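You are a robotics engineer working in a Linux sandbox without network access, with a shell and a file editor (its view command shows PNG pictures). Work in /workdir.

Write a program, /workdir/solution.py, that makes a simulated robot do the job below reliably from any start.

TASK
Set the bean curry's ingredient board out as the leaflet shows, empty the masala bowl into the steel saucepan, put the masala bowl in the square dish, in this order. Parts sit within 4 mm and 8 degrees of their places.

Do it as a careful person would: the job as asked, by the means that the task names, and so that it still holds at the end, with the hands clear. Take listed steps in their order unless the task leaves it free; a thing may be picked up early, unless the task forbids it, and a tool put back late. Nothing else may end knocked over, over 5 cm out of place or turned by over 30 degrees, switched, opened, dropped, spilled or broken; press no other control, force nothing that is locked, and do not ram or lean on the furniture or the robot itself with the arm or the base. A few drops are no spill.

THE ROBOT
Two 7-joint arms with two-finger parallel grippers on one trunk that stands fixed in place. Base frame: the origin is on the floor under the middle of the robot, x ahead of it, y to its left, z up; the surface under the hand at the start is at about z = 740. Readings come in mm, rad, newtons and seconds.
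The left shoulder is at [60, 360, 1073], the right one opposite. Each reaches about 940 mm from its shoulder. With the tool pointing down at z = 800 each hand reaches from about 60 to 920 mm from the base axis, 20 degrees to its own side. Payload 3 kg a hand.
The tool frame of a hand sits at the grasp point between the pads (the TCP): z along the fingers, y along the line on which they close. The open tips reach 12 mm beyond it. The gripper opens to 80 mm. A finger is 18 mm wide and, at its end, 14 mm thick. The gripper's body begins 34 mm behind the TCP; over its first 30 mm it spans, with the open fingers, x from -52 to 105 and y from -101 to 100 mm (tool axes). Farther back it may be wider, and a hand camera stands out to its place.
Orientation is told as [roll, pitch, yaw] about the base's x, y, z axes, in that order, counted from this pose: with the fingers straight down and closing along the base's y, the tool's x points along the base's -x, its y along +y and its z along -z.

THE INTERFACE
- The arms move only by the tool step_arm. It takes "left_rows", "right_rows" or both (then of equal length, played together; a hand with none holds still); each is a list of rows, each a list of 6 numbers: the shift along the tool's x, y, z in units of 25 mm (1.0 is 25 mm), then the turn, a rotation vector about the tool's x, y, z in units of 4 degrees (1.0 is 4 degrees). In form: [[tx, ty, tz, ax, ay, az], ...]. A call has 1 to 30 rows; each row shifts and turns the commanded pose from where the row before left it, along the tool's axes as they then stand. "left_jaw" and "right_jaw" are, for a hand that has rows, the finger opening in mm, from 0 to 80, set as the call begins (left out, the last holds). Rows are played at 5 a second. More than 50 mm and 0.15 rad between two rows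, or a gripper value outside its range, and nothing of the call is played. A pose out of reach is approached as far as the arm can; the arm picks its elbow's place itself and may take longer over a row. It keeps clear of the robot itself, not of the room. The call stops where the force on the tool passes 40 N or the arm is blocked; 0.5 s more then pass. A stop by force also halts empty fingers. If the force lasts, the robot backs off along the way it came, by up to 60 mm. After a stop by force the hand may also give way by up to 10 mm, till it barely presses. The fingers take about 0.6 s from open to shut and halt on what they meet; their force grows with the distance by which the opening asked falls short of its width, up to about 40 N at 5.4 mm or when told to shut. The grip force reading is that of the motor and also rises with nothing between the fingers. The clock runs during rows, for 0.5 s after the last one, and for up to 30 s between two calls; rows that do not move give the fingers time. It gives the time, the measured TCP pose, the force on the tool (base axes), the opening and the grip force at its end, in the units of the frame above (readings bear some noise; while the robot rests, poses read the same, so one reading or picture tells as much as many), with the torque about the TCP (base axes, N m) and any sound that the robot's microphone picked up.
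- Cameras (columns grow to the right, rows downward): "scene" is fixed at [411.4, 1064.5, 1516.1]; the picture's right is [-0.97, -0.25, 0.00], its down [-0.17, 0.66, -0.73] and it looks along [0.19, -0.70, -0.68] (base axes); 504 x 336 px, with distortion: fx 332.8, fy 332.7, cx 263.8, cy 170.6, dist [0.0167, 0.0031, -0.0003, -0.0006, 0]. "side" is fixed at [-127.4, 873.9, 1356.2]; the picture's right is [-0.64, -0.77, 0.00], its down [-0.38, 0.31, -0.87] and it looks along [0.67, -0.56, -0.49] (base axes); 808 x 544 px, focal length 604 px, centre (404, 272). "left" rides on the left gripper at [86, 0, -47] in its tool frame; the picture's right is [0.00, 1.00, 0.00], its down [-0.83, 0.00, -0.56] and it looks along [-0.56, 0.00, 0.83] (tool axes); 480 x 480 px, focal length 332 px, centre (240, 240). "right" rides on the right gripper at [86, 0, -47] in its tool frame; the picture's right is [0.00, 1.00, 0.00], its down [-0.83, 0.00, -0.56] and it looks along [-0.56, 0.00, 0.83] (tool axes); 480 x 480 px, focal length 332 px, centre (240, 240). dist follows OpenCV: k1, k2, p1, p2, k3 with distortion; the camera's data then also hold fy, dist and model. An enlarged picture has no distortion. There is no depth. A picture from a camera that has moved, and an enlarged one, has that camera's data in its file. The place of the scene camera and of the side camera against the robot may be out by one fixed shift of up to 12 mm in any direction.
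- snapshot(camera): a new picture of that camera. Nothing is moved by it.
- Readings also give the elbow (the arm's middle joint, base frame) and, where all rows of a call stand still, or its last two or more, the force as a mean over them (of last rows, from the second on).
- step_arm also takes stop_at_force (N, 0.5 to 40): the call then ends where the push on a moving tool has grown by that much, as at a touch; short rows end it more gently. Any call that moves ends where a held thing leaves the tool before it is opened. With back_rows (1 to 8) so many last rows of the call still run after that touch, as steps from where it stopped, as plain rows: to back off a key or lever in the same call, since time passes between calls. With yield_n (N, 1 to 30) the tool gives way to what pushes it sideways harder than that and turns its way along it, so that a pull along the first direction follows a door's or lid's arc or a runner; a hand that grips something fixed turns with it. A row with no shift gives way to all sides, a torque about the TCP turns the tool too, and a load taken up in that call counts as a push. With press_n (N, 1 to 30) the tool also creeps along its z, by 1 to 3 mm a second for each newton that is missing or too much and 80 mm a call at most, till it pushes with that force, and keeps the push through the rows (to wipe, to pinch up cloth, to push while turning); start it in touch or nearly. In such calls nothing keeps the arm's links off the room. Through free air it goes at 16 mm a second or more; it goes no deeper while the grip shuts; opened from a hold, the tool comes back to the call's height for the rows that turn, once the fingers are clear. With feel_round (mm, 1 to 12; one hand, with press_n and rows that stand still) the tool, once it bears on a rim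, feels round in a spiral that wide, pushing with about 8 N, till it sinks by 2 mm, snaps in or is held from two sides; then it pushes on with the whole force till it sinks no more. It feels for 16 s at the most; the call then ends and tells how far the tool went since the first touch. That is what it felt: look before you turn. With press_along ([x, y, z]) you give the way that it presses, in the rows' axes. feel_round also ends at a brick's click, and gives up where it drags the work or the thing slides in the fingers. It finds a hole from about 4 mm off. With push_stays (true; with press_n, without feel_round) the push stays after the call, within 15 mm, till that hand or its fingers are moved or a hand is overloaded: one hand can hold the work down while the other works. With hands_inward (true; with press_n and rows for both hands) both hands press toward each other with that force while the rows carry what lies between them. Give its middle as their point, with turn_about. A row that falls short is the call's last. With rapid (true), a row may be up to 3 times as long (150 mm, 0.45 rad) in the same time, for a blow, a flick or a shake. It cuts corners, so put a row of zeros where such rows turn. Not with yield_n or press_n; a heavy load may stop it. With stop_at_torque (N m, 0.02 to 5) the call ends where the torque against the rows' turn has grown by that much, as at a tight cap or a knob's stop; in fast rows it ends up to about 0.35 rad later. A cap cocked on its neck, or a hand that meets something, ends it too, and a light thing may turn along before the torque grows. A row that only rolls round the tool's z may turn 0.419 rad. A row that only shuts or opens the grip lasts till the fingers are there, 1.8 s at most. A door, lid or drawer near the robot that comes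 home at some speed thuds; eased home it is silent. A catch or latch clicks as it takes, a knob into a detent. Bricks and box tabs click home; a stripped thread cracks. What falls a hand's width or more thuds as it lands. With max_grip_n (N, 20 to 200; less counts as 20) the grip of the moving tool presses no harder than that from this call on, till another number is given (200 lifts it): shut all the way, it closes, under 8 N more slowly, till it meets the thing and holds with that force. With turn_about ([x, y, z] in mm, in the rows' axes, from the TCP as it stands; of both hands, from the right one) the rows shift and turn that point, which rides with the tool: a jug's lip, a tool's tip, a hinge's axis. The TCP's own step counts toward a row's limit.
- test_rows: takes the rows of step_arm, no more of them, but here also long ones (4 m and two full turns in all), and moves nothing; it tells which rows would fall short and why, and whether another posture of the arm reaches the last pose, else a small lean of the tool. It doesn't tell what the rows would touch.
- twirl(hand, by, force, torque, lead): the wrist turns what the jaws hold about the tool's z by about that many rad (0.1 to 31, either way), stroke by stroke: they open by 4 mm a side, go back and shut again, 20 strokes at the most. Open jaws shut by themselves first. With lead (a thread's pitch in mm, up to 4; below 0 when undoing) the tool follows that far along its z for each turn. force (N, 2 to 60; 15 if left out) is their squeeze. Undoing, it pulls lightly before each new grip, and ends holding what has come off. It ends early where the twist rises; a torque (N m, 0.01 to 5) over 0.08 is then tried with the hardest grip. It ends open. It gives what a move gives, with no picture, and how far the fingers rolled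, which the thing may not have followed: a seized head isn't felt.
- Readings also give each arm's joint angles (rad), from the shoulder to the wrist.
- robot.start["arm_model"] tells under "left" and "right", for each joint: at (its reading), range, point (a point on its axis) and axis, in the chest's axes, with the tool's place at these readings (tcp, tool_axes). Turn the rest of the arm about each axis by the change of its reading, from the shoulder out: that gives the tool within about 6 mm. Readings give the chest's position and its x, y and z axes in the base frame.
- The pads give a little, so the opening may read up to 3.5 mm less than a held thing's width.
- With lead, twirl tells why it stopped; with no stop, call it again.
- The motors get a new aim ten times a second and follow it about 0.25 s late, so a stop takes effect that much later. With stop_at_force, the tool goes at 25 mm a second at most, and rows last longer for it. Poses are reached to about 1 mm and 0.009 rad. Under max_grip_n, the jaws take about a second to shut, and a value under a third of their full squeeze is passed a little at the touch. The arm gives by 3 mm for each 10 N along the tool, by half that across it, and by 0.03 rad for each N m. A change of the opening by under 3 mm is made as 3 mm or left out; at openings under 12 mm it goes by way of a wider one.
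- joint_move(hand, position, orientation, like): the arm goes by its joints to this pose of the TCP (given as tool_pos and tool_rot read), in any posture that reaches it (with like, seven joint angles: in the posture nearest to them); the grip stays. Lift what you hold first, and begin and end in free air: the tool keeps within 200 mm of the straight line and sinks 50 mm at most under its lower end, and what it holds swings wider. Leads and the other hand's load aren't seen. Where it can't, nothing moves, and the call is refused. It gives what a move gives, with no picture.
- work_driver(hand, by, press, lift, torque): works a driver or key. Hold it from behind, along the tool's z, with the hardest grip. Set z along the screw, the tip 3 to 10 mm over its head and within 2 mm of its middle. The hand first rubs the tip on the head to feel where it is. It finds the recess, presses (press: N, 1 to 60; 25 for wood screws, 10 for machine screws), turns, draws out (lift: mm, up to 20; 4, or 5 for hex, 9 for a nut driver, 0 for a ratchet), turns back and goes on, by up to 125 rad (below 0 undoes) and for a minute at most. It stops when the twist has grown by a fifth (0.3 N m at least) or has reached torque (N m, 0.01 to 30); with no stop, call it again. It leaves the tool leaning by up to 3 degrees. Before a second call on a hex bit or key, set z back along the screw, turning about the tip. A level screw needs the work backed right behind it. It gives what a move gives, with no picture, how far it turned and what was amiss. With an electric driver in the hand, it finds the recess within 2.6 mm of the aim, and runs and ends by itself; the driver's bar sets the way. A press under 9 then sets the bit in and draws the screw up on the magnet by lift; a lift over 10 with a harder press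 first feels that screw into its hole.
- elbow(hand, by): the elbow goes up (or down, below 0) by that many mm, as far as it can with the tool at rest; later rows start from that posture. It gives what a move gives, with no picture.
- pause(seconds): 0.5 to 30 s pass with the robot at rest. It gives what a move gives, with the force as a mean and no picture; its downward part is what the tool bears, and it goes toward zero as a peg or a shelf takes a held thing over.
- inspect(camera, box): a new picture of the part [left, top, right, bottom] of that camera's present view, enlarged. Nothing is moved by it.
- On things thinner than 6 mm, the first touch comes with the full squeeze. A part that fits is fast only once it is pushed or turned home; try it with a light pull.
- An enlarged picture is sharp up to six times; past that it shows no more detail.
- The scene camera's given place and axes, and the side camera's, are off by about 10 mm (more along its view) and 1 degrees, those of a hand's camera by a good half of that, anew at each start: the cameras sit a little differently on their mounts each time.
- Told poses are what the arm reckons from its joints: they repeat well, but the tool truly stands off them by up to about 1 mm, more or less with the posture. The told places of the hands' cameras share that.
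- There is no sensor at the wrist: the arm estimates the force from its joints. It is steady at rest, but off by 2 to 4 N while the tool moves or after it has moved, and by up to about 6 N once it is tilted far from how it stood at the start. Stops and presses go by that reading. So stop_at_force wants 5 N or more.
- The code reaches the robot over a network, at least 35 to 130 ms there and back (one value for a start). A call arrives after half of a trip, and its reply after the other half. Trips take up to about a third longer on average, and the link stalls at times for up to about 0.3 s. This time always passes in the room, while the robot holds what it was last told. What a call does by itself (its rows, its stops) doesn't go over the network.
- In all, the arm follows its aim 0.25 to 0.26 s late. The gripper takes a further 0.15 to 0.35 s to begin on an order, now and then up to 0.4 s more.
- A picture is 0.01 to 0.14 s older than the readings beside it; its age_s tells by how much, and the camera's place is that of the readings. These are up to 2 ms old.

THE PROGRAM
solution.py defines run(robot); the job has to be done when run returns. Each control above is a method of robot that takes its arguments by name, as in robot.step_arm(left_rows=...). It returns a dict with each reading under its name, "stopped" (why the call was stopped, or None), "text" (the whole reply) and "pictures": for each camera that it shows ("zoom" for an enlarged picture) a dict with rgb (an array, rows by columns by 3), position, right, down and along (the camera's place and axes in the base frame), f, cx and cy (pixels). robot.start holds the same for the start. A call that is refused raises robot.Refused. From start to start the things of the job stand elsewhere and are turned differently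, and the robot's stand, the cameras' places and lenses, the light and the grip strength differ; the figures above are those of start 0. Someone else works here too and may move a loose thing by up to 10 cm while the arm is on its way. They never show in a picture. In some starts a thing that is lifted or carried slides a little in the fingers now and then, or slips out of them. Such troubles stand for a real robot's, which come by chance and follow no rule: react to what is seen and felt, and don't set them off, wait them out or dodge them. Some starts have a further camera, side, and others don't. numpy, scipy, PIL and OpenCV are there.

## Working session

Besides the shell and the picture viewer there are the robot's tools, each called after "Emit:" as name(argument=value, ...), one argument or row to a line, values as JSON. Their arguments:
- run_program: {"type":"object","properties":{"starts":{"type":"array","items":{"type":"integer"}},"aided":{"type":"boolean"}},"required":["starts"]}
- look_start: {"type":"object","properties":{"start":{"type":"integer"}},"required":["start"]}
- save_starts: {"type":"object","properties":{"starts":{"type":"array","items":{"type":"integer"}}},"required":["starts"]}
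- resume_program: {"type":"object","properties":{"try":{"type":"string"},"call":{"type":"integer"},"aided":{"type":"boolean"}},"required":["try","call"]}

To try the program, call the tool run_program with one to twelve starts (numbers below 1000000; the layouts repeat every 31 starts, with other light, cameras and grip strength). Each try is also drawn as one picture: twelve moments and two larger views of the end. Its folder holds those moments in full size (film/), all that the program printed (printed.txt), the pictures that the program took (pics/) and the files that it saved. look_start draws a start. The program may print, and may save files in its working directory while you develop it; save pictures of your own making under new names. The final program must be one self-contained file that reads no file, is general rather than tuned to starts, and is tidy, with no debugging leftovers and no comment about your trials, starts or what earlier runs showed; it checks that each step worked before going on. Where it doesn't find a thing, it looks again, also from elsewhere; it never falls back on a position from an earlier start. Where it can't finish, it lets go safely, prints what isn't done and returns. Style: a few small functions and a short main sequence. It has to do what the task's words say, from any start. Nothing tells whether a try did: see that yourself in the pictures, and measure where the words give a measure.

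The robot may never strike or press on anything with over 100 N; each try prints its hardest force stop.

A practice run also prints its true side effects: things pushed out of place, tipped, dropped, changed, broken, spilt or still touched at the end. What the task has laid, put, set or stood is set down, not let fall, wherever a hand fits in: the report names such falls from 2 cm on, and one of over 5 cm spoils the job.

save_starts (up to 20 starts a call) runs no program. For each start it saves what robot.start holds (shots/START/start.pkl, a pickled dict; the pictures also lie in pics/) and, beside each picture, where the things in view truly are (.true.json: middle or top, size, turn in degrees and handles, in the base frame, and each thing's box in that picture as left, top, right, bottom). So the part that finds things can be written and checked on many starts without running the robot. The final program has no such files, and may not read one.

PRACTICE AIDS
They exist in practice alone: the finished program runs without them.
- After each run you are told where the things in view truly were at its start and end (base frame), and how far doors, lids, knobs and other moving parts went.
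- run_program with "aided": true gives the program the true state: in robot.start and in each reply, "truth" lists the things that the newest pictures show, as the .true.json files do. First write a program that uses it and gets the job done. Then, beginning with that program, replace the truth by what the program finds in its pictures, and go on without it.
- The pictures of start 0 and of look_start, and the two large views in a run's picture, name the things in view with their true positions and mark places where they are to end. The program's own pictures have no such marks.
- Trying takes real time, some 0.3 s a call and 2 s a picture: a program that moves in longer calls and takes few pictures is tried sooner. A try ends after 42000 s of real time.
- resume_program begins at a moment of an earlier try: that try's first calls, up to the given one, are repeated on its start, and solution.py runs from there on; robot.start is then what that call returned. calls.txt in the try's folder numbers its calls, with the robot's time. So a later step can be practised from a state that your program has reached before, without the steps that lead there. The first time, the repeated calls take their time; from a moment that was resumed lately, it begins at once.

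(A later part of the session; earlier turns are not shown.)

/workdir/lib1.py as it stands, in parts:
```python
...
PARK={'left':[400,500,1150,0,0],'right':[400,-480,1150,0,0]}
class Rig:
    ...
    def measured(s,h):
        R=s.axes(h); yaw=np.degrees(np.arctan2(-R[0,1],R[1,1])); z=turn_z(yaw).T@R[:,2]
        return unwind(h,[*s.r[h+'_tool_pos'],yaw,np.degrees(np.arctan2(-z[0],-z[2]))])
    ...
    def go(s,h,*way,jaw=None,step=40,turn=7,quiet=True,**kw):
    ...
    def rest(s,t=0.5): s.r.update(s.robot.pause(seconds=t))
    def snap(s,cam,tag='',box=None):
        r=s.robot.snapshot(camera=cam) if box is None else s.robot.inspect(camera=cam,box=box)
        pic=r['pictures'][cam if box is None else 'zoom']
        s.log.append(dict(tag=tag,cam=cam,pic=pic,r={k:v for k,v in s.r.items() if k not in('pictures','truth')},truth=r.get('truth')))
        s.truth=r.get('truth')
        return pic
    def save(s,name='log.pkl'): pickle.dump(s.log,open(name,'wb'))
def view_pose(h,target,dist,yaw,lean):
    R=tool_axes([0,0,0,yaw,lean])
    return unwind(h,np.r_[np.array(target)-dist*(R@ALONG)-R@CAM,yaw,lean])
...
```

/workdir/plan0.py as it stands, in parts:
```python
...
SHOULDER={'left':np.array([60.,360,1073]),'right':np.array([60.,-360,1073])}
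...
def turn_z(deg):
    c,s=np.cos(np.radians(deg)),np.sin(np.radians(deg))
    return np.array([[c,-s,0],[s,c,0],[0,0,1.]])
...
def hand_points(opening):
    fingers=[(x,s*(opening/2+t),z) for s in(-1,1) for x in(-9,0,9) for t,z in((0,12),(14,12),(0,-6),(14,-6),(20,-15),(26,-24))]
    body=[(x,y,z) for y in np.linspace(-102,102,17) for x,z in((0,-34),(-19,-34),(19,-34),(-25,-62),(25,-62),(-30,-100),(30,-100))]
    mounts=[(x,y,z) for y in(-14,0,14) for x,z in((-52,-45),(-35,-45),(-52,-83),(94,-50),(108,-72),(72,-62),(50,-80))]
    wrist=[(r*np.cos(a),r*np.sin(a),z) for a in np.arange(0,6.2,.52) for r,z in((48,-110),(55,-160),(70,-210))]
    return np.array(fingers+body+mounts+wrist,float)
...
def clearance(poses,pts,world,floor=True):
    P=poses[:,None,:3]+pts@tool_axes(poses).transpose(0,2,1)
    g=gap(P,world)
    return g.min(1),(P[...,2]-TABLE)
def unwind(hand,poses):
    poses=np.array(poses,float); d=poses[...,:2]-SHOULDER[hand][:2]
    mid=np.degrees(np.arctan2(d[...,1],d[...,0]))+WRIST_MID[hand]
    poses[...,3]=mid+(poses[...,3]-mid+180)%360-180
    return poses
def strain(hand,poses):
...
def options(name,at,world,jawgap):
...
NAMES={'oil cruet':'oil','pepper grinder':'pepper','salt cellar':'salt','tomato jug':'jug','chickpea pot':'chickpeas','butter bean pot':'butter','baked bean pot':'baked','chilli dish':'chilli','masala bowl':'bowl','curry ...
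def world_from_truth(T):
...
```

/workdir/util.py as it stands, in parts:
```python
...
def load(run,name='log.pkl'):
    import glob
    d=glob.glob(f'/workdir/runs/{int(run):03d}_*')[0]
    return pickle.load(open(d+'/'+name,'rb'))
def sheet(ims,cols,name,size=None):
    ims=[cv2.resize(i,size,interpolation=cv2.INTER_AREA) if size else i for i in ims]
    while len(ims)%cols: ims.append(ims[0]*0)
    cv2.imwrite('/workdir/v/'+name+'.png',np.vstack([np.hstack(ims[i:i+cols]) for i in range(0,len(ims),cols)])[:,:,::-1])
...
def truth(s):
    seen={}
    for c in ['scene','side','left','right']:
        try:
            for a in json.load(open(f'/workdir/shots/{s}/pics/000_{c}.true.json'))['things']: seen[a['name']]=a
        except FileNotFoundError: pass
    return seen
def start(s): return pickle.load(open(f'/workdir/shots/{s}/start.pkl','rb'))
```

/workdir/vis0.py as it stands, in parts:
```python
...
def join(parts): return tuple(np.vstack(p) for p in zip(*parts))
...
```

```bash
cd /workdir; cat vis1.py; cat lib1.py; cat exp1.py
```

```text
import numpy as np, cv2
from scipy.spatial.transform import Rotation as Rot
RNG=np.random.default_rng(0)
TABLE=740.
def turn_z(deg):
    return Rot.from_rotvec(np.multiply.outer(deg,[0,0,1.]),degrees=True).as_matrix()
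def sample(image,uv):
    flat=uv.reshape(-1,2).astype(np.float32); n=len(flat)
    flat=np.resize(flat,(n//1024+1,1024,2))
    out=cv2.remap(image,flat,None,cv2.INTER_LINEAR,borderValue=0)
    return out.reshape(-1,image.shape[2])[:n].reshape(*uv.shape[:-1],-1)
class View:
    def __init__(s,pic,fix=np.zeros(6),opening=80,green=None):
        s.rgb=pic['rgb']; s.f=pic['f']; s.centre=np.array([pic['cx'],pic['cy']])-.5
        s.told=np.array(pic['position'],float),Rot.from_matrix(np.c_[pic['right'],pic['down'],pic['along']])
        s.correct(fix)
        s.log=np.log(cv2.GaussianBlur(s.rgb.astype(np.float32),(0,0),1.0)+12)
        tint=s.log@np.float32([[1,0,1/3],[-1,-1,1/3],[0,1,1/3]])
        g=tint[(tint[...,0]<-.06)&(tint[...,1]<-.1)]
        s.green=np.median(g,0) if len(g)>5000 or green is None else green
        seen=np.ones(s.rgb.shape[:2],np.uint8)
        for side in(-1,1):
            F=np.array([(x,side*(opening/2+t),z) for x in(-13,13) for t,z in((-3,15),(17,15),(-3,-8),(30,-24),(5,-34))])
            c=(F-[86,0,-47])@np.array([[0,-.827,-.563],[1,0,0],[0,-.563,.827]])
            cv2.fillConvexPoly(seen,cv2.convexHull(np.int32(c[:,:2]/c[:,2:]*s.f+s.centre)),0)
        s.tint=np.dstack([tint-s.green,seen]).astype(np.float32)
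    def correct(s,fix):
        s.pos=s.told[0]+s.told[1].apply(fix[:3]); s.axes=(s.told[1]*Rot.from_rotvec(fix[3:],degrees=True)).as_matrix(); return s
    def project(s,P):
        c=(P-s.pos)@s.axes
        return c[...,:2]/np.maximum(c[...,2:],1)*s.f+s.centre
def ring(r,z,n=8,x=0,y=0):
    a=np.linspace(0,2*np.pi,n,endpoint=False)
    return np.c_[x+r*np.cos(a),y+r*np.sin(a),np.full(n,float(z))]
def disc(r,z,x=0): return np.vstack([ring(r,z,7,x),ring(r/2,z,3,x)])
def wall(r,z0,z1): return np.vstack([ring(r,z0,8),ring(r,z1,8)@turn_z(22)])
def grid(*axes): return np.stack(np.meshgrid(*axes,indexing='ij'),-1).reshape(-1,len(axes)).astype(float)
def frame(a,b,z): return np.vstack([grid(np.linspace(-a,a,5)*.85,[-b,b],[z]),grid([-a,a],np.linspace(-b,b,4)*.85,[z])])
GREEN,WOOD,WHITE=(0,0,-.1),(.41,-.24,.15),(.18,.1,.2)
def sheet_pts(u,h): p=grid(u,h); return np.c_[p[:,0],p[:,1]*.574,p[:,1]*.819]
# (points, colour, kind)
LOOKS={
'oil':[(disc(13,62),(.32,-.65,-.05),'top'),(wall(18,15,42),(.25,-.47,-.34),'wall'),(disc(6,114),(.41,-.16,.06),'top'),(ring(30,62),(.35,-.6,-.15),'not')],
'pepper':[(wall(19,12,55),(.25,-.06,-1.06),'wall'),(ring(14,97),(.33,.02,-.85),'top'),(ring(34,90),(.25,-.02,-1),'not')],
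'salt':[(wall(18,12,36),(.18,.06,-.09),'wall'),(disc(10,70),(.19,.17,.3),'top'),(ring(32,60),WHITE,'not')],
'jug':[(wall(22,15,45),(.42,-.02,-.46),'wall'),(disc(18,58),(.78,-.12,-.25),'top'),(ring(38,58),(.6,-.1,-.3),'not')],
'chickpeas':[(wall(27,15,40),(.27,-.42,-.37),'wall'),(disc(16,42),(.46,-.69,-.09),'top'),(ring(40,50),(.4,-.6,-.2),'not')],
'butter':[(wall(27,15,40),(-.08,.27,-.58),'wall'),(disc(16,42),(.34,-.19,.14),'top'),(ring(40,50),WOOD,'not')],
'baked':[(wall(27,15,40),(.12,.07,-.09),'wall'),(disc(16,42),(.57,-.23,-.09),'top'),(ring(40,50),(.5,-.2,-.1),'not')],
'chilli':[(wall(26,8,22),(-.04,-.04,-.45),'wall'),(disc(15,22),(.62,-.12,-.75),'top'),(ring(25.5,30,12),(.14,.08,-.05),'top'),(ring(40,30),(.5,-.1,-.6),'not')],
'bowl':[(disc(15,10),(.63,-.32,-.73),'top'),(ring(30,10,12),(.03,.02,-.12),'top')],
'dish':[(disc(34,4),(.19,.16,.43),'top'),(ring(70,0,12),GREEN,'top')],
'pan':[(disc(35,16),(.22,-.14,.3),'top'),(ring(72,90,12),(.17,.12,-.6),'top'),(ring(100,100,12),(.17,.12,-.6),'not'),(grid(range(120,200,12),[0],[100]),(.15,.12,-1.1),'top')],
'spoon':[(disc(14,8,92),WOOD,'top'),(grid(range(-110,60,20),[0],[10]),WOOD,'top'),(np.vstack([grid(range(-110,60,40),[-16,16],[7]),[[-130,0,7],[130,0,7],[92,29,7],[92,-29,7]]]),WOOD,'not')],
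'board':[(frame(170,114,18),WOOD,'top'),(frame(192,134,18),WOOD,'not')],
'leaflet':[(sheet_pts(np.linspace(-200,200,11),[5,22]),WHITE,'top'),(sheet_pts([-203,203],range(20,200,30)),WHITE,'top'),(grid(np.linspace(-200,200,11),[-12],[0]),GREEN,'top'),(sheet_pts([-225,225],[5,30,60]),GREEN,'top')],
}
def placed(points,poses):
    return points@turn_z(poses[:,3]).transpose(0,2,1)+poses[:,None,:3]
def likeness(name,views,poses,parts=False):
    good=[];bad=0
    for points,colour,kind in LOOKS[name]:
        P=placed(points,poses).astype(np.float32); hit,count=0,1e-3
        for v in views:
            t=sample(v.tint,v.project(P)); w=t[...,3]>.99
            if kind=='wall':
                ray=v.pos-P; out=(P-poses[:,None,:3])[...,:2]
                w&=(ray[...,:2]*out).sum(-1)>.3*np.linalg.norm(ray,axis=-1)*np.linalg.norm(out,axis=-1)
            hit=hit+(w/(1+(((t[...,:3]-np.float32(colour))/np.float32([.13,.18,.42]))**2).sum(-1)**2)).sum(1); count=count+w.sum(1)
        m=(hit+.5*(kind=='wall'))/(count+1)
        if kind=='not': bad=bad+m
        else: good.append(m)
    if parts: return np.r_[np.ravel(good),bad]
    return np.prod(np.array(good)+.03,0)**(1/len(good))*(1-bad)
def search(score,poses,spread,keep=40,rounds=6):
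    for i in range(rounds):
        best=poses[np.argsort(-score(poses))[:max(4,keep>>i)]]
        poses=np.vstack([best,np.repeat(best,30,0)+RNG.normal(size=(30*len(best),best.shape[1]))*spread*.6**i])
    s=score(poses)
    return poses[s.argmax()],s.max()
def find(name,views):
    if name=='leaflet': poses,spread=grid(range(650,1150,14),range(-300,600,25),[TABLE],range(-114,-60,8)),[8,14,0,4]
    elif name=='board': poses,spread=grid(range(400,850,22),range(-300,450,22),[TABLE],range(-180,0,15)),[12,12,0,8]
    else:
        poses,spread=grid(range(280,1020,10),range(-700,850,10),[TABLE],[0]),[5,5,0,0]
        if name in('spoon','pan'):
            full=LOOKS[name]; LOOKS['tmp']=[(disc(14,8),WOOD,'top'),(ring(32,7),WOOD,'not')] if name=='spoon' else full[:3]
            top=poses[np.argsort(-likeness('tmp',views,poses))[:60]]
            poses=(top[:,None]+grid([0],[0],[0],range(0,360,3))).reshape(-1,4); spread=[5,5,0,3]
            if name=='spoon': poses[:,:3]-=turn_z(poses[:,3])@[92,0,0]
    return search(lambda p:likeness(name,views,p),poses,np.array(spread))
POCKETS=[(-129,84,21),(-47,84,21.5),(31,84,20.5),(119,84,26),(-129,-4,26.4),(-43,-4,26.4),(43,-4,26.4),(129,-4,25.4)]
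def strokes(corners,step=6):
    """Short segments (n, 2, 3) along a polyline."""
    out=[]
    for a,b in zip(np.array(corners[:-1],float),np.array(corners[1:],float)):
        L=np.linalg.norm(b-a); n=max(1,int(L/step))
        out+=[(p,p+(b-a)/L*.2) for p in np.linspace(a,b,2*n+1)[1::2]]
    return np.array(out)
def hoop(r,z,n=48,x=0,y=0):
    p=ring(r,z,n); return np.stack([p,p@turn_z(.5).T],1)+[x,y,0]
SLOT=[(-122.5,-94.2),(57,-94.2),(57,-109),(122.5,-109),(122.5,-63),(57,-63),(57,-77.8),(-122.5,-77.8),(-122.5,-94.2)]
BOARD_EDGES=np.vstack([hoop(r,18,36,x,y) for x,y,r in POCKETS]+[strokes([(*p,18) for p in SLOT])]+
  [strokes([(*a,18),(*b,18)],9) for a,b in[((-165,122),(165,122)),((180,107),(180,-107)),((165,-122),(-165,-122)),((-180,-107),(-180,107))]])
def trace(view,edges,pose):
    uv=view.project(edges@turn_z(pose[3]).T+pose[:3]); t=uv[:,1]-uv[:,0]
    return uv[:,0],t[:,::-1]*[-1,1]/np.linalg.norm(t,axis=1)[:,None]
from scipy.optimize import least_squares
def fit_board(views,pose,fix=None,windows=(12,7,4,2.5,2)):
    x=np.r_[pose,np.zeros(6) if fix is None else fix]; free=[0,1,3] if fix is None else list(range(10))
    def traces(x): return [trace(v if fix is None else v.correct(x[4:]),BOARD_EDGES,x) for v in views]
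    for w in windows:
        marks=[]; d=np.arange(-w,w+.1,.25)
        for v,(uv,n) in zip(views,traces(x)):
            path=uv[:,None]+d[:,None]*n[:,None]
            rise=np.gradient(sample(v.log,path)[...,0],axis=1)*4; k=rise.argmax(1)
            seen=(sample(v.tint,path)[...,3]>.99).all(1)
            marks.append((uv+d[k,None]*n,n,seen&(rise.max(1)>.015)&(k>0)&(k<len(d)-1),seen))
        def misses(q):
            x[free]=q
            return np.concatenate([((uv-at)*n).sum(1)[ok] for (uv,_),(at,n,ok,_) in zip(traces(x),marks)])
        o=least_squares(misses,x[free],loss='cauchy',f_scale=w/8,x_scale='jac',max_nfev=15); misses(o.x)
    return x[:4],x[4:],(abs(o.fun)<1).sum()/(1+sum(m[3].sum() for m in marks)),np.median(abs(o.fun))
import time, pickle
CAM=np.array([86.,0,-47]); ALONG=np.array([-0.5627,0,0.8267])
PARK={'left':[400,500,1150,0,0],'right':[400,-480,1150,0,0]}
class Rig:
    def __init__(s,robot):
        s.robot=robot; s.r=dict(robot.start); s.log=[]; s.aim={h:s.measured(h) for h in SHOULDER}
    def axes(s,h): return Rot.from_euler('xyz',s.r[h+'_tool_rot']).as_matrix()*[-1,1,-1]
    def measured(s,h):
        R=s.axes(h); yaw=np.degrees(np.arctan2(-R[0,1],R[1,1])); z=turn_z(yaw).T@R[:,2]
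        return unwind(h,[*s.r[h+'_tool_pos'],yaw,np.degrees(np.arctan2(-z[0],-z[2]))])
    def rows(s,h,way,step=40,turn=7):
        p,R=np.array(s.r[h+'_tool_pos']),s.axes(h); a=s.measured(h); a[3]+=360*round((s.aim[h][3]-a[3])/360); rows=[]
        for b in np.array(way,float):
            n=int(np.ceil(max(1,np.linalg.norm(b[:3]-a[:3])/step,np.linalg.norm(b[3:]-a[3:])/turn)))
            for q in np.linspace(a,b,n+1)[1:]:
                Q=tool_axes(q); rows.append([*(R.T@(q[:3]-p)/25).tolist(),*(Rot.from_matrix(R.T@Q).as_rotvec(degrees=True)/4).tolist()]); p,R=q[:3],Q
            a=b
        return rows
    def go(s,h,*way,jaw=None,step=40,turn=7,quiet=True,**kw):
        rows=s.rows(h,way,step,turn)
        for i in range(0,len(rows),30):
            a={h+'_rows':rows[i:i+30]}
            if jaw is not None: a[h+'_jaw']=jaw
            r=s.robot.step_arm(**a,**kw); s.r.update(r)
            if r['stopped']: break
        s.aim[h]=np.array(way[-1],float); e=s.measured(h)-s.aim[h]; e[3]=(e[3]+180)%360-180
        if not quiet or r['stopped'] or abs(e).max()>3: print('go',h,np.round(way[-1],1),'err',np.round(e,1),r['stopped'],'F',r[h+'_force'],'open',r[h+'_opening'],'t',r['time'],[l for l in r['text'].split('\n') if 'sound' in l or 'short' in l],flush=True)
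        return r
    def rest(s,t=0.5): s.r.update(s.robot.pause(seconds=t))
    def snap(s,cam,tag='',box=None):
        r=s.robot.snapshot(camera=cam) if box is None else s.robot.inspect(camera=cam,box=box)
        pic=r['pictures'][cam if box is None else 'zoom']
        s.log.append(dict(tag=tag,cam=cam,pic=pic,r={k:v for k,v in s.r.items() if k not in('pictures','truth')},truth=r.get('truth')))
        s.truth=r.get('truth')
        return pic
    def save(s,name='log.pkl'): pickle.dump(s.log,open(name,'wb'))
def view_pose(h,target,dist,yaw,lean):
    R=tool_axes([0,0,0,yaw,lean])
    return unwind(h,np.r_[np.array(target)-dist*(R@ALONG)-R@CAM,yaw,lean])
def proj(pic,P):
    d=np.atleast_2d(P)-pic['position']; z=d@pic['along']
    return np.c_[pic['cx']+pic['f']*(d@pic['right'])/z,pic['cy']+pic['f']*(d@pic['down'])/z]
def zoom_box(pic,c,r):
    u=proj(pic,c)[0]; h=pic['f']*r/np.linalg.norm(np.array(c)-pic['position'])
    H,W=pic['rgb'].shape[:2]
    return [float(max(0,u[0]-h*W/H)),float(max(0,u[1]-h)),float(min(W,u[0]+h*W/H)),float(min(H,u[1]+h))]
SURVEY={'left':[[420,170,1150,0,0],[680,200,1130,0,12],[680,520,1130,0,12],[420,560,1150,0,0]],
        'right':[[420,-80,1150,0,0],[680,-110,1130,0,12],[680,-400,1130,0,12],[420,-400,1150,0,0]]}
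np.set_printoptions(suppress=True,precision=1,linewidth=170)
def tr(b,n):
    for a in b.truth or []:
        if NAMES.get(a['name'])==n: return a['centre'],a['yaw'],a['tilt'],a['foot_top_z']
def up(p,z): q=np.array(p,float); q[2]=z; return q
def setup(robot):
    b=Rig(robot); W=world_from_truth(robot.start['truth']); b.fix={}; b.board={}; V=[]
    b.go('right',PARK['right'])
    for h in SURVEY:
        for p in SURVEY[h]:
            b.go(h,p); b.rest(); V.append(View(b.snap(h,'survey')))
        d=SHOULDER[h][:2]-W['board'][:2]; c=np.r_[W['board'][:2]+d/np.linalg.norm(d)*max(0,np.linalg.norm(d)-620),758]
        head=np.degrees(np.arctan2(-d[1],-d[0])); C=[]
        for turn,dist,lean in[(-125,340,15),(-45,280,-15),(35,340,30),(120,320,5)]:
            b.go(h,view_pose(h,c,dist,head+WRIST_MID[h]+turn*np.sign(WRIST_MID[h]),lean)); b.rest(); C.append(View(b.snap(h,'calib')))
        b.board[h],b.fix[h],sup,_=fit_board(C,W['board'],np.zeros(6),(20,12,7,4,2.5,2)); print(h,b.board[h],b.fix[h],sup)
        for v in V[-4:]: v.correct(b.fix[h])
        b.go(h,PARK[h])
    W['leaflet']=find('leaflet',V)[0]
    return b,W
def pick(b,W,n,h,A):
    w=GRIP[n][1]; other='left' if h=='right' else 'right'
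    if np.linalg.norm(b.measured(other)[:3]-PARK[other][:3])>20: b.go(other,PARK[other])
    b.go(h,up(b.measured(h),max(b.measured(h)[2],950)),up(A,950),A+[0,0,70,0,0],jaw=w+16); b.rest(); b.snap(h,'pre '+n)
    now=world_from_truth(b.truth)
    for k in now:
        if k in W and np.linalg.norm(now[k][:2]-W[k][:2])>6: print('MOVED',k,W[k],now[k]); W[k]=now[k]; A=None if k==n else A
    if A is None: return False
    b.go(h,A,stop_at_force=6); b.snap(h,'at '+n)
    r=b.go(h,A,jaw=0); b.rest(); b.snap(h,'shut '+n); print(' shut',b.measured(h),b.r[h+'_opening'],b.r[h+'_grip_force'],tr(b,n))
    b.go(h,A+[0,0,40,0,0],step=15); b.rest(); b.snap(h,'lift '+n); print(' lift',b.measured(h),b.r[h+'_opening'],b.r[h+'_force'],tr(b,n))
    return True
def put(b,W,n,h,Bp,hz=170):
    w=GRIP[n][1]; z=TABLE+hz+GRIP[n][0]-20
    b.go(h,up(b.measured(h),z),up(Bp,z),Bp+[0,0,20,0,0],step=30); b.rest(); b.snap(h,'hover '+n); print(' hover',b.measured(h),b.r[h+'_opening'],tr(b,n))
    r=b.go(h,Bp-[0,0,3*(n!='spoon'),0,0],stop_at_force=5,step=3); b.snap(h,'down '+n); dz=b.measured(h)[2]-Bp[2]; print(' down',round(dz,1),b.measured(h),b.r[h+'_force'],tr(b,n))
    if dz>3 and n!='spoon':
        R=b.axes(h)
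        r=b.robot.step_arm(**{h+'_rows':[[0]*6]*10},press_n=6,feel_round=5,press_along=(R.T@[0,0,-1.]).tolist()); b.r.update(r)
        b.snap(h,'felt '+n); print(' felt',b.measured(h),r['stopped'],[l for l in r['text'].split('\n') if not l.startswith(('left_','right_','chest'))],tr(b,n))
    p=b.measured(h); b.go(h,p,p,p,p,jaw=w+9); b.go(h,p+[0,0,80,0,0],step=20); b.rest(); b.snap(h,'after '+n); print(' after',tr(b,n))
def run(robot):
    b,W=setup(robot)
    try:
      for n in POCKET:
        for attempt in range(3):
            goal=place_of(n,W['board'])
            c,h,A,Bp,ga,gb=best(n,options(n,W[n],W,8),options(n,goal,W,4))
            print(n,h,round(c,1),A,Bp,'goal',goal,flush=True)
            if c>1e9: break
            if pick(b,W,n,h,A):
                g=place_of(n,b.board[h]); Bp[:2]+=g[:2]-goal[:2]
                put(b,W,n,h,Bp); W[n]=goal; break
    finally: b.save()
```

```bash
cd /workdir; cat runs/008_start11/printed.txt | cut -c1-260; ls runs/008_start11
```

```text
left [598.2  19.6 740.2 -92.7] [-3.3 -5.1 -3.   0.2 -0.6  0.2] 0.9595286885245902
right [599.4  18.2 737.7 -92.7] [ 0.7  2.4 -6.4  0.4 -0.8 -0.1] 0.9403365629780724
pepper left 0.0 [ 690.  512.  829. -136.    0.] [684.6  63.  839.  -92.    0. ] goal [684.6  63.  750.  -92. ]
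 shut [ 690.4  512.4  828.9 -136.1    0.1] 37.8 40.0 ([690.0, 512.0, 796.0], -146.0, 0, [740.0, 851.0])
 lift [ 690.1  511.9  869.2 -136.    -0. ] 37.8 [-1.1, -2.2, 0.4] ([689.0, 511.0, 836.0], -146.0, 1, [780.0, 892.0])
 hover [683.8  62.1 861.2 -92.3   0. ] 37.8 ([684.0, 61.0, 828.0], -103.0, 0, [772.0, 883.0])
go left [684.4  62.6 836.  -92.    0. ] err [ 0.2  0.3  4.1  0.  -0.2] stopped in row 9 (left hand): the force on the tool changed by as much as was asked; the commanded pose now lies on the row's line, as far along as the tool got F [-1.6, 0.3, 1.1] open 37.8
 down 1.1 [684.6  62.9 840.1 -92.   -0.2] [-1.6, 0.3, 1.1] ([684.0, 62.0, 807.0], -102.0, 1, [751.0, 862.0])
 after ([684.0, 61.0, 806.0], -102.0, 0, [751.0, 862.0])
oil left 2.5 [800. 250. 847. -39. -10.] [687.5 145.  857.  -92.  -10. ] goal [687.5 145.  750.  -92. ]
 shut [800.4 249.6 847.  -39.3 -10. ] 20.2 39.7 ([800.0, 250.0, 797.0], 111.0, 0, [740.0, 854.0])
 lift [799.6 250.2 886.9 -38.7 -10.1] 20.2 [-0.9, -1.0, 0.3] ([799.0, 250.0, 837.0], 112.0, 0, [780.0, 894.0])
 hover [688.  145.  876.8 -92.1  -9.9] 20.2 ([688.0, 145.0, 827.0], 59.0, 0, [770.0, 884.0])
go left [688.2 144.5 854.  -92.  -10. ] err [-0.4 -0.1  4.1 -0.1  0.3] stopped in row 8 (left hand): the force on the tool changed by as much as was asked; the commanded pose now lies on the row's line, as far along as the tool got F [-0.6, -2.5, 1.5] open 20.
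 down 1.1 [687.8 144.4 858.1 -92.1  -9.7] [-0.6, -2.5, 1.5] ([688.0, 145.0, 808.0], 59.0, 0, [751.0, 865.0])
 after ([688.0, 145.0, 808.0], 59.0, 0, [751.0, 865.0])
jug right 8.9 [817.2 -81.7 802.  171.   20. ] [ 678.8 -102.9  812.    68.    20. ] goal [ 678.8 -102.9  750.   -92. ]
 shut [817.3 -81.7 802.  171.   19.9] 54.5 40.5 ([826.0, -79.0, 778.0], 11.0, 0, [740.0, 815.0])
 lift [816.6 -81.5 842.3 171.   19.9] 54.5 [-1.2, 1.3, -3.3] ([825.0, -79.0, 818.0], 11.0, 0, [780.0, 856.0])
 hover [ 678.5 -103.9  831.9   67.8   20. ] 54.5 ([679.0, -113.0, 808.0], -93.0, 0, [770.0, 845.0])
go right [ 677.7 -104.6  809.    68.    20. ] err [ 0.1 -0.   9.8 -0.1  0.1] stopped in row 7 (right hand): the force on the tool changed by as much as was asked; the commanded pose now lies on the row's line, as far along as the tool got F [-0.3, 0.5, 0.1] op
 down 6.8 [ 677.8 -104.6  818.8   67.9   20.1] [-0.3, 0.5, 0.1] ([678.0, -113.0, 794.0], -93.0, 0, [757.0, 832.0])
 felt [ 677.7 -105.   812.8   68.    20.1] stopped in row 10 (right hand): it sank and bears again, or is held from two sides; the commanded pose is now the measured one ['time: 170.8', "right joints allow a turn about the tool's z of: [2.618, -3.316]", 'the r
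 after ([678.0, -114.0, 789.0], -93.0, 0, [751.0, 826.0])
salt left 2.9 [817. 395. 797.   1. -10.] [681.9 -14.9 807.  -52.  -10. ] goal [681.9 -14.9 750.  -92. ]
 shut [817.  395.5 796.8   0.9 -10.1] 35.0 40.2 ([817.0, 395.0, 776.0], -149.0, 0, [740.0, 812.0])
go left [817. 395. 837.   1. -10.] err [-0.1  0.   0.5  0.4 -0.1] stopped in row 3 (left hand): the held thing left the tool; the commanded pose is now the measured one F [-1.5, -1.6, 3.2] open 6.2 t 191.8 []
 lift [816.8 395.  837.5   1.4 -10.1] 0.0 [-1.6, -1.6, 3.1] ([872.0, 403.0, 759.0], -77.0, 91, [733.0, 784.0])
 hover [680.7 -15.3 826.9 -52.  -10. ] 0.0 ([872.0, 403.0, 759.0], -77.0, 91, [733.0, 784.0])
 down -2.6 [681.1 -15.7 804.4 -52.  -10. ] [-0.6, -1.8, 1.5] ([872.0, 403.0, 759.0], -77.0, 91, [733.0, 784.0])
 after ([872.0, 403.0, 759.0], -77.0, 91, [733.0, 784.0])
butter left 0.0 [509. 355. 780. -49.   0.] [596.5  62.1 790.   -2.    0. ] goal [596.5  62.1 750.  -92. ]
MOVED salt [681.9 -14.9 750.  -92. ] [872. 403. 733. -77.]
 shut [509.2 355.1 779.2 -49.1  -0.2] 57.1 40.5 ([509.0, 355.0, 765.0], -49.0, 0, [740.0, 790.0])
 lift [508.8 355.1 820.  -48.5   0.2] 57.1 [-0.3, -0.9, 0.4] ([509.0, 355.0, 806.0], -48.0, 1, [781.0, 832.0])
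 hover [594.9  62.  810.4  -2.6   0.1] 57.1 ([594.0, 62.0, 797.0], -2.0, 0, [771.0, 822.0])
go left [596.3  62.7 787.   -2.    0. ] err [ 0.9 -0.3  3.1  0.3  0.1] stopped in row 8 (left hand): the force on the tool changed by as much as was asked; the commanded pose now lies on the row's line, as far along as the tool got F [-1.2, -1.8, 0.7] open 57.
 down 0.1 [597.2  62.4 790.1  -1.7   0.1] [-1.2, -1.8, 0.7] ([597.0, 62.0, 776.0], -2.0, 0, [751.0, 802.0])
 after ([596.0, 63.0, 776.0], -2.0, 0, [751.0, 801.0])
chickpeas left 0.0 [ 617.  409.  780. -145.    0.] [599.5 148.1 790.  -52.    0. ] goal [599.5 148.1 750.  -92. ]
 shut [ 616.6  408.5  780.3 -145.     0.1] 56.4 40.4 ([617.0, 409.0, 765.0], 165.0, 0, [740.0, 790.0])
 lift [ 617.8  409.2  819.7 -145.    -0.1] 56.4 [-0.9, -0.8, -0.1] ([618.0, 410.0, 804.0], 165.0, 1, [779.0, 830.0])
 hover [600.7 147.9 811.  -52.2  -0.2] 56.4 ([600.0, 148.0, 796.0], -102.0, 0, [770.0, 821.0])
go left [600.3 148.6 787.  -52.    0. ] err [ 0.2 -0.3  4.4 -0.1 -0.1] stopped in row 9 (left hand): the force on the tool changed by as much as was asked; the commanded pose now lies on the row's line, as far along as the tool got F [0.3, -1.5, 0.9] open 56.4
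 down 1.4 [600.5 148.3 791.4 -52.1  -0.1] [0.3, -1.5, 0.9] ([600.0, 148.0, 776.0], -102.0, 0, [751.0, 802.0])
 after ([600.0, 148.0, 776.0], -102.0, 0, [751.0, 801.0])
chilli left 2.0 [ 634.  318.  764. -121.    0.] [ 590.5 -109.8  774.   -42.     0. ] goal [ 590.5 -109.8  750.   -92. ]
 shut [ 634.4  317.8  763.9 -121.1    0. ] 55.8 39.9 ([634.0, 318.0, 755.0], -121.0, 0, [740.0, 770.0])
 lift [ 633.9  318.2  804.1 -121.1    0. ] 55.8 [-1.1, -1.7, 0.9] ([634.0, 318.0, 795.0], -121.0, 0, [780.0, 811.0])
 hover [ 588.3 -109.8  794.2  -42.2   -0.3] 55.8 ([588.0, -110.0, 785.0], -42.0, 0, [770.0, 801.0])
go left [ 588.2 -109.1  771.   -42.     0. ] err [ 0.5 -0.3  5.7  0.3  0.1] stopped in row 8 (left hand): the force on the tool changed by as much as was asked; the commanded pose now lies on the row's line, as far along as the tool got F [2.9, -3.8, -0.6] ope
 down 2.7 [ 588.7 -109.4  776.7  -41.7    0.1] [2.9, -3.8, -0.6] ([588.0, -109.0, 768.0], -41.0, 0, [753.0, 783.0])
 after ([589.0, -110.0, 766.0], -41.0, 0, [751.0, 781.0])
baked left 0.0 [ 555.  535.  780. -132.    0.] [593.5 -23.8 790.  -92.    0. ] goal [593.5 -23.8 750.  -92. ]
 shut [ 555.2  535.   780.3 -132.1   -0. ] 56.4 40.2 ([555.0, 535.0, 765.0], 148.0, 0, [740.0, 790.0])
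 lift [ 554.9  534.7  819.8 -131.6   -0. ] 56.4 [-1.1, -0.6, 0.1] ([555.0, 535.0, 805.0], 148.0, 0, [780.0, 830.0])
 hover [590.8 -23.1 808.5 -92.4   0.1] 56.4 ([591.0, -23.0, 793.0], -173.0, 0, [768.0, 819.0])
go left [592.2 -23.2 787.  -92.    0. ] err [ 0.6  0.1  4.4  0.1 -0.1] stopped in row 8 (left hand): the force on the tool changed by as much as was asked; the commanded pose now lies on the row's line, as far along as the tool got F [0.4, -1.4, 2.7] open 56.4
 down 1.4 [592.8 -23.1 791.4 -91.9  -0.1] [0.4, -1.4, 2.7] ([593.0, -23.0, 776.0], -172.0, 0, [751.0, 801.0])
 after ([593.0, -23.0, 776.0], -172.0, 0, [751.0, 801.0])
spoon left 39.5 [536.  238.  754.5   0.    0. ] [516.2 111.9 771.5 -92.    0. ] goal [513.1  22.  750.  -92. ]
 shut [536.2 237.4 754.3  -0.   -0.2] 12.7 39.9 ([626.0, 237.0, 747.0], 0.0, 0, [740.0, 754.0])
 lift [536.  238.3 794.8   0.    0.2] 12.7 [-0.6, -1.3, 0.6] ([626.0, 238.0, 787.0], 0.0, 0, [779.0, 795.0])
 hover [515.7 113.5 791.3 -92.2  -0.1] 12.5 ([512.0, 24.0, 781.0], -92.0, 3, [770.0, 792.0])
 down 0.4 [515.7 113.6 771.9 -92.1  -0.1] [-0.1, -1.4, 0.4] ([512.0, 24.0, 762.0], -92.0, 3, [750.0, 773.0])
 after ([512.0, 24.0, 758.0], -92.0, 0, [751.0, 765.0])
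calls.txt
film
film.png
log.pkl
pics
printed.txt
solution.py
```

View /workdir/runs/008_start11/film.png

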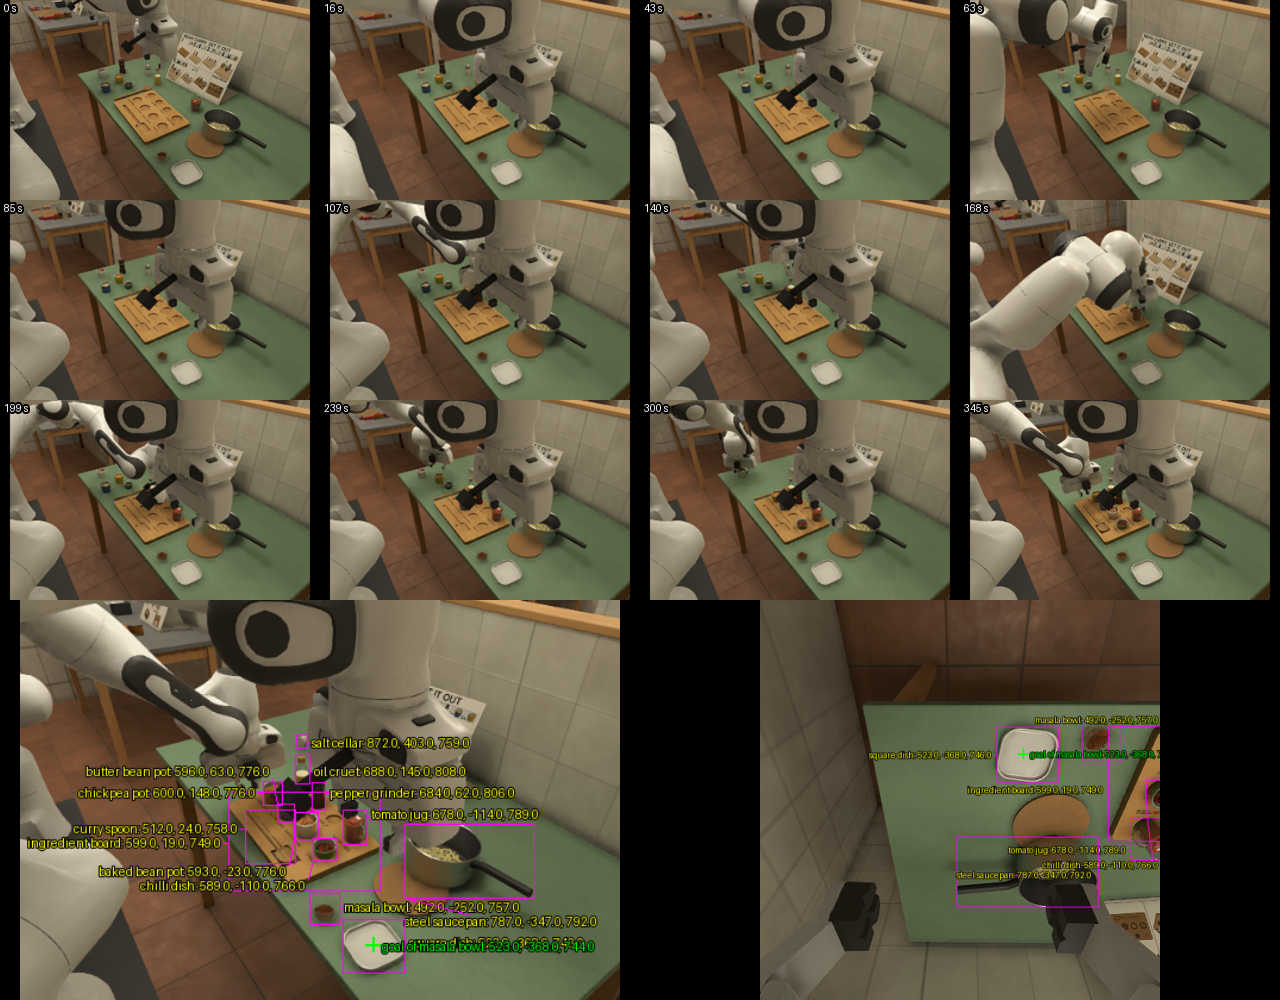

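```bash
cd /workdir; cat > /tmp/a.py <<'E'
import sys; sys.path.insert(0,'/workdir')
from util import *
L=pickle.load(open('runs/008_start11/log.pkl','rb'))
L0=pickle.load(open('runs/008_start0/log.pkl','rb'))
ims=[e['pic']['rgb'] for e in L if 'salt' in e['tag']][:4]+[e['pic']['rgb'] for e in L0 if 'salt' in e['tag']][:4]
sheet(ims,4,'salt',(400,400))
for e in L:
    if 'salt' in e['tag']: print(e['tag'],e['r']['time'],e['r']['text'][-300:] if 'lift' in e['tag'] else '')
E
python3 /tmp/a.py; grep -n "" runs/008_start11/calls.txt | sed -n 125,150p | cut -c1-250; grep salt -A4 runs/008_start0/printed.txt | cut -c1-200
```

```text
pre salt 183.8 
at salt 187.2 
shut salt 190.1 
lift salt 192.8 , 1.85, -0.66]
right_torque: [-0.15, 0.04, -0.05]
right_opening: 64.3
right_grip_force: 0.2
right_joint angles: [-0.866, -0.702, 0.417, 2.452, 0.269, 1.354, -0.595]
right_elbow: [-9.0, -226.9, 1363.1]
chest position: [0.1, -0.1, 1072.9]
chest axes: [[1.0, 0.0, 0.0], [0.0, 1.0, 0.0], [0.0, 0.0, 1.0]]
hover salt 199.2 
down salt 201.5 
after salt 206.1 
125:125 192.8 s pause
126:126 192.9 s snapshot
127:127 198.1 s step_arm
128:128 199.2 s pause
129:129 199.3 s snapshot
130:130 201.5 s step_arm
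131:131 201.6 s snapshot
132:132 203.6 s step_arm
133:133 205.0 s step_arm
134:134 206.1 s pause
135:135 206.2 s snapshot
136:136 210.3 s step_arm
137:137 211.4 s pause
138:138 211.4 s snapshot
139:139 214.8 s step_arm
140:140 214.9 s snapshot
141:141 216.7 s step_arm
142:142 217.9 s pause
143:143 218.0 s snapshot
144:144 219.2 s step_arm
145:145 220.3 s pause
146:146 220.3 s snapshot
147:147 224.9 s step_arm
148:148 226.0 s pause
149:149 226.1 s snapshot
150:150 228.7 s step_arm
salt left 2.5 [790. 546. 797.  -2. -10.] [649.6 212.2 807.   36.  -10. ] goal [649.6 212.2 750.  -94. ]
 shut [789.8 546.8 797.2  -2.3  -9.7] 35.2 39.8 ([790.0, 546.0, 776.0], -102.0, 1, [740.0, 812.0])
 lift [790.1 545.1 836.6  -1.8 -10.1] 35.2 [2.0, -0.6, -1.4] ([791.0, 545.0, 816.0], -101.0, 1, [779.0, 852.0])
 hover [649.1 212.1 828.1  35.6  -9.7] 35.2 ([649.0, 213.0, 807.0], -64.0, 1, [771.0, 843.0])
go left [649.5 211.6 804.   36.  -10. ] err [ 0.3 -0.2  4.4  0.2 -0.1] stopped in row 9 (left hand): the force on the tool changed by as much as was asked; the commanded pose now lies on the row's lin
```

View /workdir/v/salt.png

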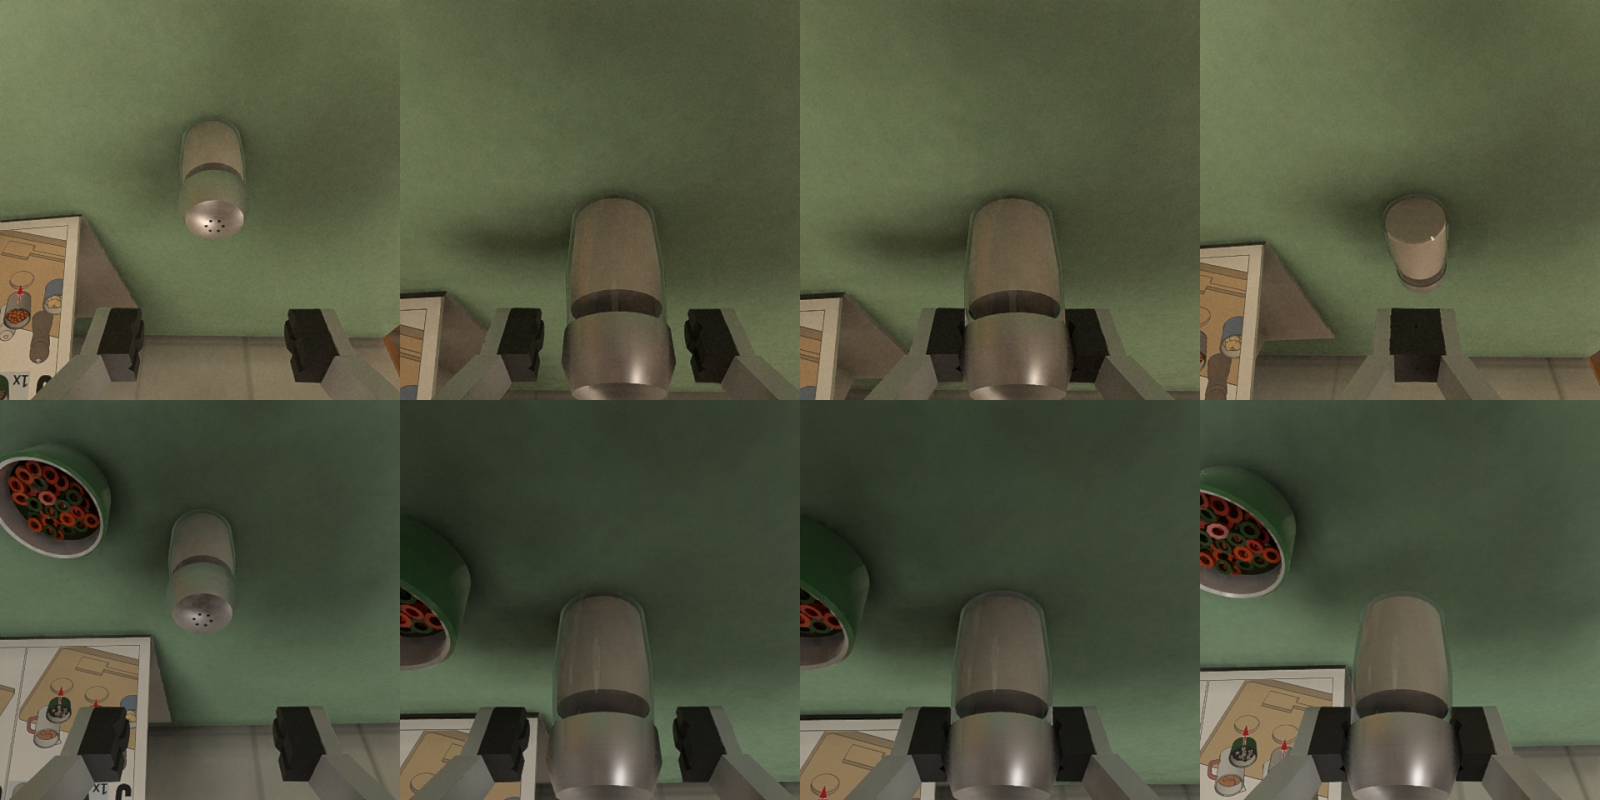

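```bash
cd /workdir
cat > /tmp/a.py <<'E'
import sys; sys.path.insert(0,'/workdir')
from util import *
exec(open('plan0.py').read())
np.set_printoptions(suppress=True,precision=2,linewidth=170)
s=start(0); m=s['arm_model']['right']
print(m if not isinstance(m,dict) else '\n'.join(f'{k}: {v}' for k,v in m.items()))
for i in range(31):
    W=world_from_truth(truth(i).values())
    print(i,*[f"{n} {np.round(W[n][[0,1,3]]).astype(int)}" if n in W else n+' -' for n in('bowl','pan','dish','board')])
E
python3 /tmp/a.py
```

```text
at: [0.56863, -0.08884, 0.08325, 1.8778, 0.00768, 1.35246, 0.64926]
range: [[-2.86234, 2.86234], [-1.72788, 1.72788], [-2.86234, 2.86234], [0.10472, 3.03687], [-2.86234, 2.86234], [-0.57596, 3.12414], [-3.64774, 2.07694]]
point: [[60.0, -360.0, 0.0], [60.0, -360.0, 0.0], [36.4, -375.1, 314.8], [101.7, -325.2, 322.0], [414.0, -87.0, 319.3], [414.0, -87.0, 319.3], [484.0, -33.8, 212.3]]
axis: [[0.0, 0.0, 1.0], [-0.5385, 0.8426, 0.0], [-0.0747, -0.0477, 0.9961], [-0.6065, 0.7951, -0.0074], [0.7772, 0.5908, -0.2168], [-0.6051, 0.7961, 0.0001], [-0.0003, -0.0001, -1.0]]
slides: [False, False, False, False, False, False, False]
tcp: [484.0, -33.8, 112.3]
tool_axes: [[-1.0, -0.0006, 0.0003], [-0.0006, 1.0, -0.0001], [-0.0003, -0.0001, -1.0]]
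0 bowl [654 -31  20] pan [ 672 -205  -19] dish [ 477 -164  -99] board [568 249 -94]
1 bowl [ 472 -249  -80] pan [ 771 -375  164] dish [ 471 -376  -96] board [570  -6  92]
2 bowl [501 -93 -86] pan [ 677 -151  -19] dish [ 487 -261  -68] board [594 163 -91]
3 bowl [352 -86   0] pan [ 803 -209  -99] dish [ 428 -313 -167] board [536  10 -90]
4 bowl [ 418  111 -176] pan [ 705 -250  -33] dish [ 465 -246   31] board [586 110 -90]
5 bowl [ 508 -213  -45] pan [ 770 -301  -83] dish [ 549 -363  -92] board [667  63 -89]
6 bowl [516 -92 152] pan [ 672 -241   -8] dish [ 483 -225 -116] board [594 151 -90]
7 bowl [ 467 -284    8] pan [ 793 -359 -121] dish [ 466 -459  -75] board [544 -11 -92]
8 bowl [ 553 -346 -113] pan [ 846 -430  -74] dish [ 565 -466  -96] board [676 -61 -89]
9 bowl [ 554 -132 -160] pan [ 821 -267  -65] dish [ 520 -258  -85] board [625 117 -89]
10 bowl [ 550 -103   28] pan [ 763 -166  -12] dish [ 528 -237 -106] board [651 149 -89]
11 bowl [ 492 -252 -154] pan [ 786 -282  -89] dish [ 523 -368  -97] board [599  19 -92]
12 bowl [ 522 -250   78] pan [ 842 -335  -33] dish [ 570 -417  -80] board [639  10 -95]
13 bowl [ 374 -145  -96] pan [ 739 -252  176] dish [ 443 -254 -103] board [516 111 -95]
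14 bowl [ 581 -117  -86] pan [ 773 -296   10] dish [ 505 -273  -94] board [630 120 -91]
15 bowl [ 547 -235 -122] pan [ 753 -246  -27] dish [ 555 -351  -90] board [636  60 -90]
16 bowl [ 568 -219  -91] pan [ 785 -315   -4] dish [ 539 -359  -69] board [646  66 -89]
17 bowl [ 437 -244  -64] pan [ 778 -354  -15] dish [ 514 -386  -80] board [541   5 -92]
18 bowl [ 417 -120 -112] pan [ 600 -222  -22] dish [ 418 -277 -104] board [516 116 -92]
19 bowl [ 362 -240 -136] pan [ 626 -420  -56] dish [ 414 -435 -103] board [565 -61 -87]
20 bowl [ 468 -251  111] pan [ 737 -335  -99] dish [ 528 -421 -126] board [543  24 -85]
21 bowl [ 476 -281   15] pan [ 664 -403  -22] dish [ 486 -421  -82] board [586 -40 -90]
22 bowl [ 481 -346 -143] pan [ 670 -397  -82] dish [ 474 -468  -84] board [559 -58 -86]
23 bowl [ 509 -241  102] pan [ 757 -298  -33] dish [ 494 -378 -105] board [594  50 -83]
24 bowl [ 532 -173  113] pan [ 747 -322    8] dish [ 519 -309  -91] board [602 101 -92]
25 bowl [ 578 -228  103] pan [ 747 -360    3] dish [ 472 -345  -98] board [586  10 -90]
26 bowl [ 486 -236   25] pan [ 684 -234  -15] dish [ 487 -364 -121] board [586  66 -90]
27 bowl [ 453 -138  -39] pan [ 745 -189 -106] dish [ 462 -271  -98] board [541 148 -87]
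28 bowl [ 568 -203  -39] pan [ 761 -324   10] dish [ 553 -374  -98] board [610  66 -89]
29 bowl [ 545 -196   60] pan [ 735 -327  -40] dish [ 509 -362  -76] board [545  60 -93]
30 bowl [ 475 -157 -118] pan [ 664 -201  -41] dish [ 469 -290  -94] board [586 110 -90]
```

```bash
cd /workdir; cat > exp2.py <<'E'
np.set_printoptions(suppress=True,precision=1,linewidth=170)
def tr(b,n):
    for a in b.truth or []:
        if NAMES.get(a['name'])==n: return {k:v for k,v in a.items() if k not in('box','name','size')}
def up(p,z): q=np.array(p,float); q[2]=z; return q
def joints(b,h):
    m=b.robot.start['arm_model'][h]; q=np.array(b.r[h+'_joint angles']); R=np.eye(3); t=np.zeros(3); out=[]
    for p,a,d in zip(np.array(m['point']),np.array(m['axis']),q-m['at']):
        out.append(R@p+t+[0,0,1073]); Q=Rot.from_rotvec(a*d).as_matrix(); t=t+R@(p-Q@p); R=R@Q
    return np.degrees(q).round(),out[3].round(),out[5].round()
def run(robot):
    b=Rig(robot); W=world_from_truth(robot.start['truth']); h='right'
    try:
        b.go('left',PARK['left'])
        lean=-35
        A=options('bowl',W['bowl'],W,8)[h]
        poses=unwind(h,[[*(W['bowl'][:3]+[0,0,25]),y,lean] for y in range(0,360,10)])
        c,fl=clearance(poses,hand_points(72),{k:v for k,v in W.items() if k!='bowl'})
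        cost=np.maximum(25-c,0)+strain(h,poses)[0]+abs(poses[:,3]-90)/30; A=poses[cost.argmin()]
        print('A',A,c[cost.argmin()],fl[0].min())
        b.go(h,up(A,950),A+[0,0,60,0,0],jaw=74); b.rest(); b.snap(h,'pre')
        b.go(h,A,stop_at_force=6); b.snap(h,'at'); b.go(h,A,jaw=50); b.rest(); b.snap(h,'shut'); print(b.r[h+'_opening'],b.r[h+'_grip_force'],tr(b,'bowl'),joints(b,h))
        pan=W['pan']; d=pan[:2]-SHOULDER[h][:2]; az=np.degrees(np.arctan2(d[1],d[0])); yaw=az+180-55
        P=np.r_[pan[:2]-15*turn_z(yaw)[:2,0],915,yaw,lean]
        b.go(h,A+[0,0,40,0,0],step=15); b.go(h,up(A,930),up(P,930),P); b.rest(); b.snap(h,'over'); print(joints(b,h))
        for l in (10,30,45,60,75,90,100):
            b.go(h,np.r_[P[:4],l],turn=4); b.rest(); b.snap(h,f'tilt{l-lean}'); b.snap('scene',f'tilt{l-lean}'); print(l-lean,joints(b,h),b.r[h+'_force'])
        b.go(h,P); b.rest(); b.snap(h,'back'); print(tr(b,'bowl'))
        D=unwind(h,np.r_[W['dish'][:2],744+25,A[3],lean])
        b.go(h,up(P,930),up(D,930),D+[0,0,15,0,0]); b.rest(); b.snap(h,'hover')
        b.go(h,D-[0,0,4,0,0],stop_at_force=5,step=3); p=b.measured(h); b.go(h,p,p,p,p,jaw=74); b.go(h,p+[0,0,120,0,0],step=20)
        b.go(h,view_pose(h,pan[:3],330,az,10)); b.rest(); b.snap(h,'pan'); print(tr(b,'pan'))
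        b.go(h,view_pose(h,W['dish'][:3],250,az,10)); b.rest(); b.snap(h,'dish'); print(tr(b,'bowl'))
    finally: b.save()
E
cat plan0.py vis1.py lib1.py exp2.py > solution.py
```

```text
(no output)
```

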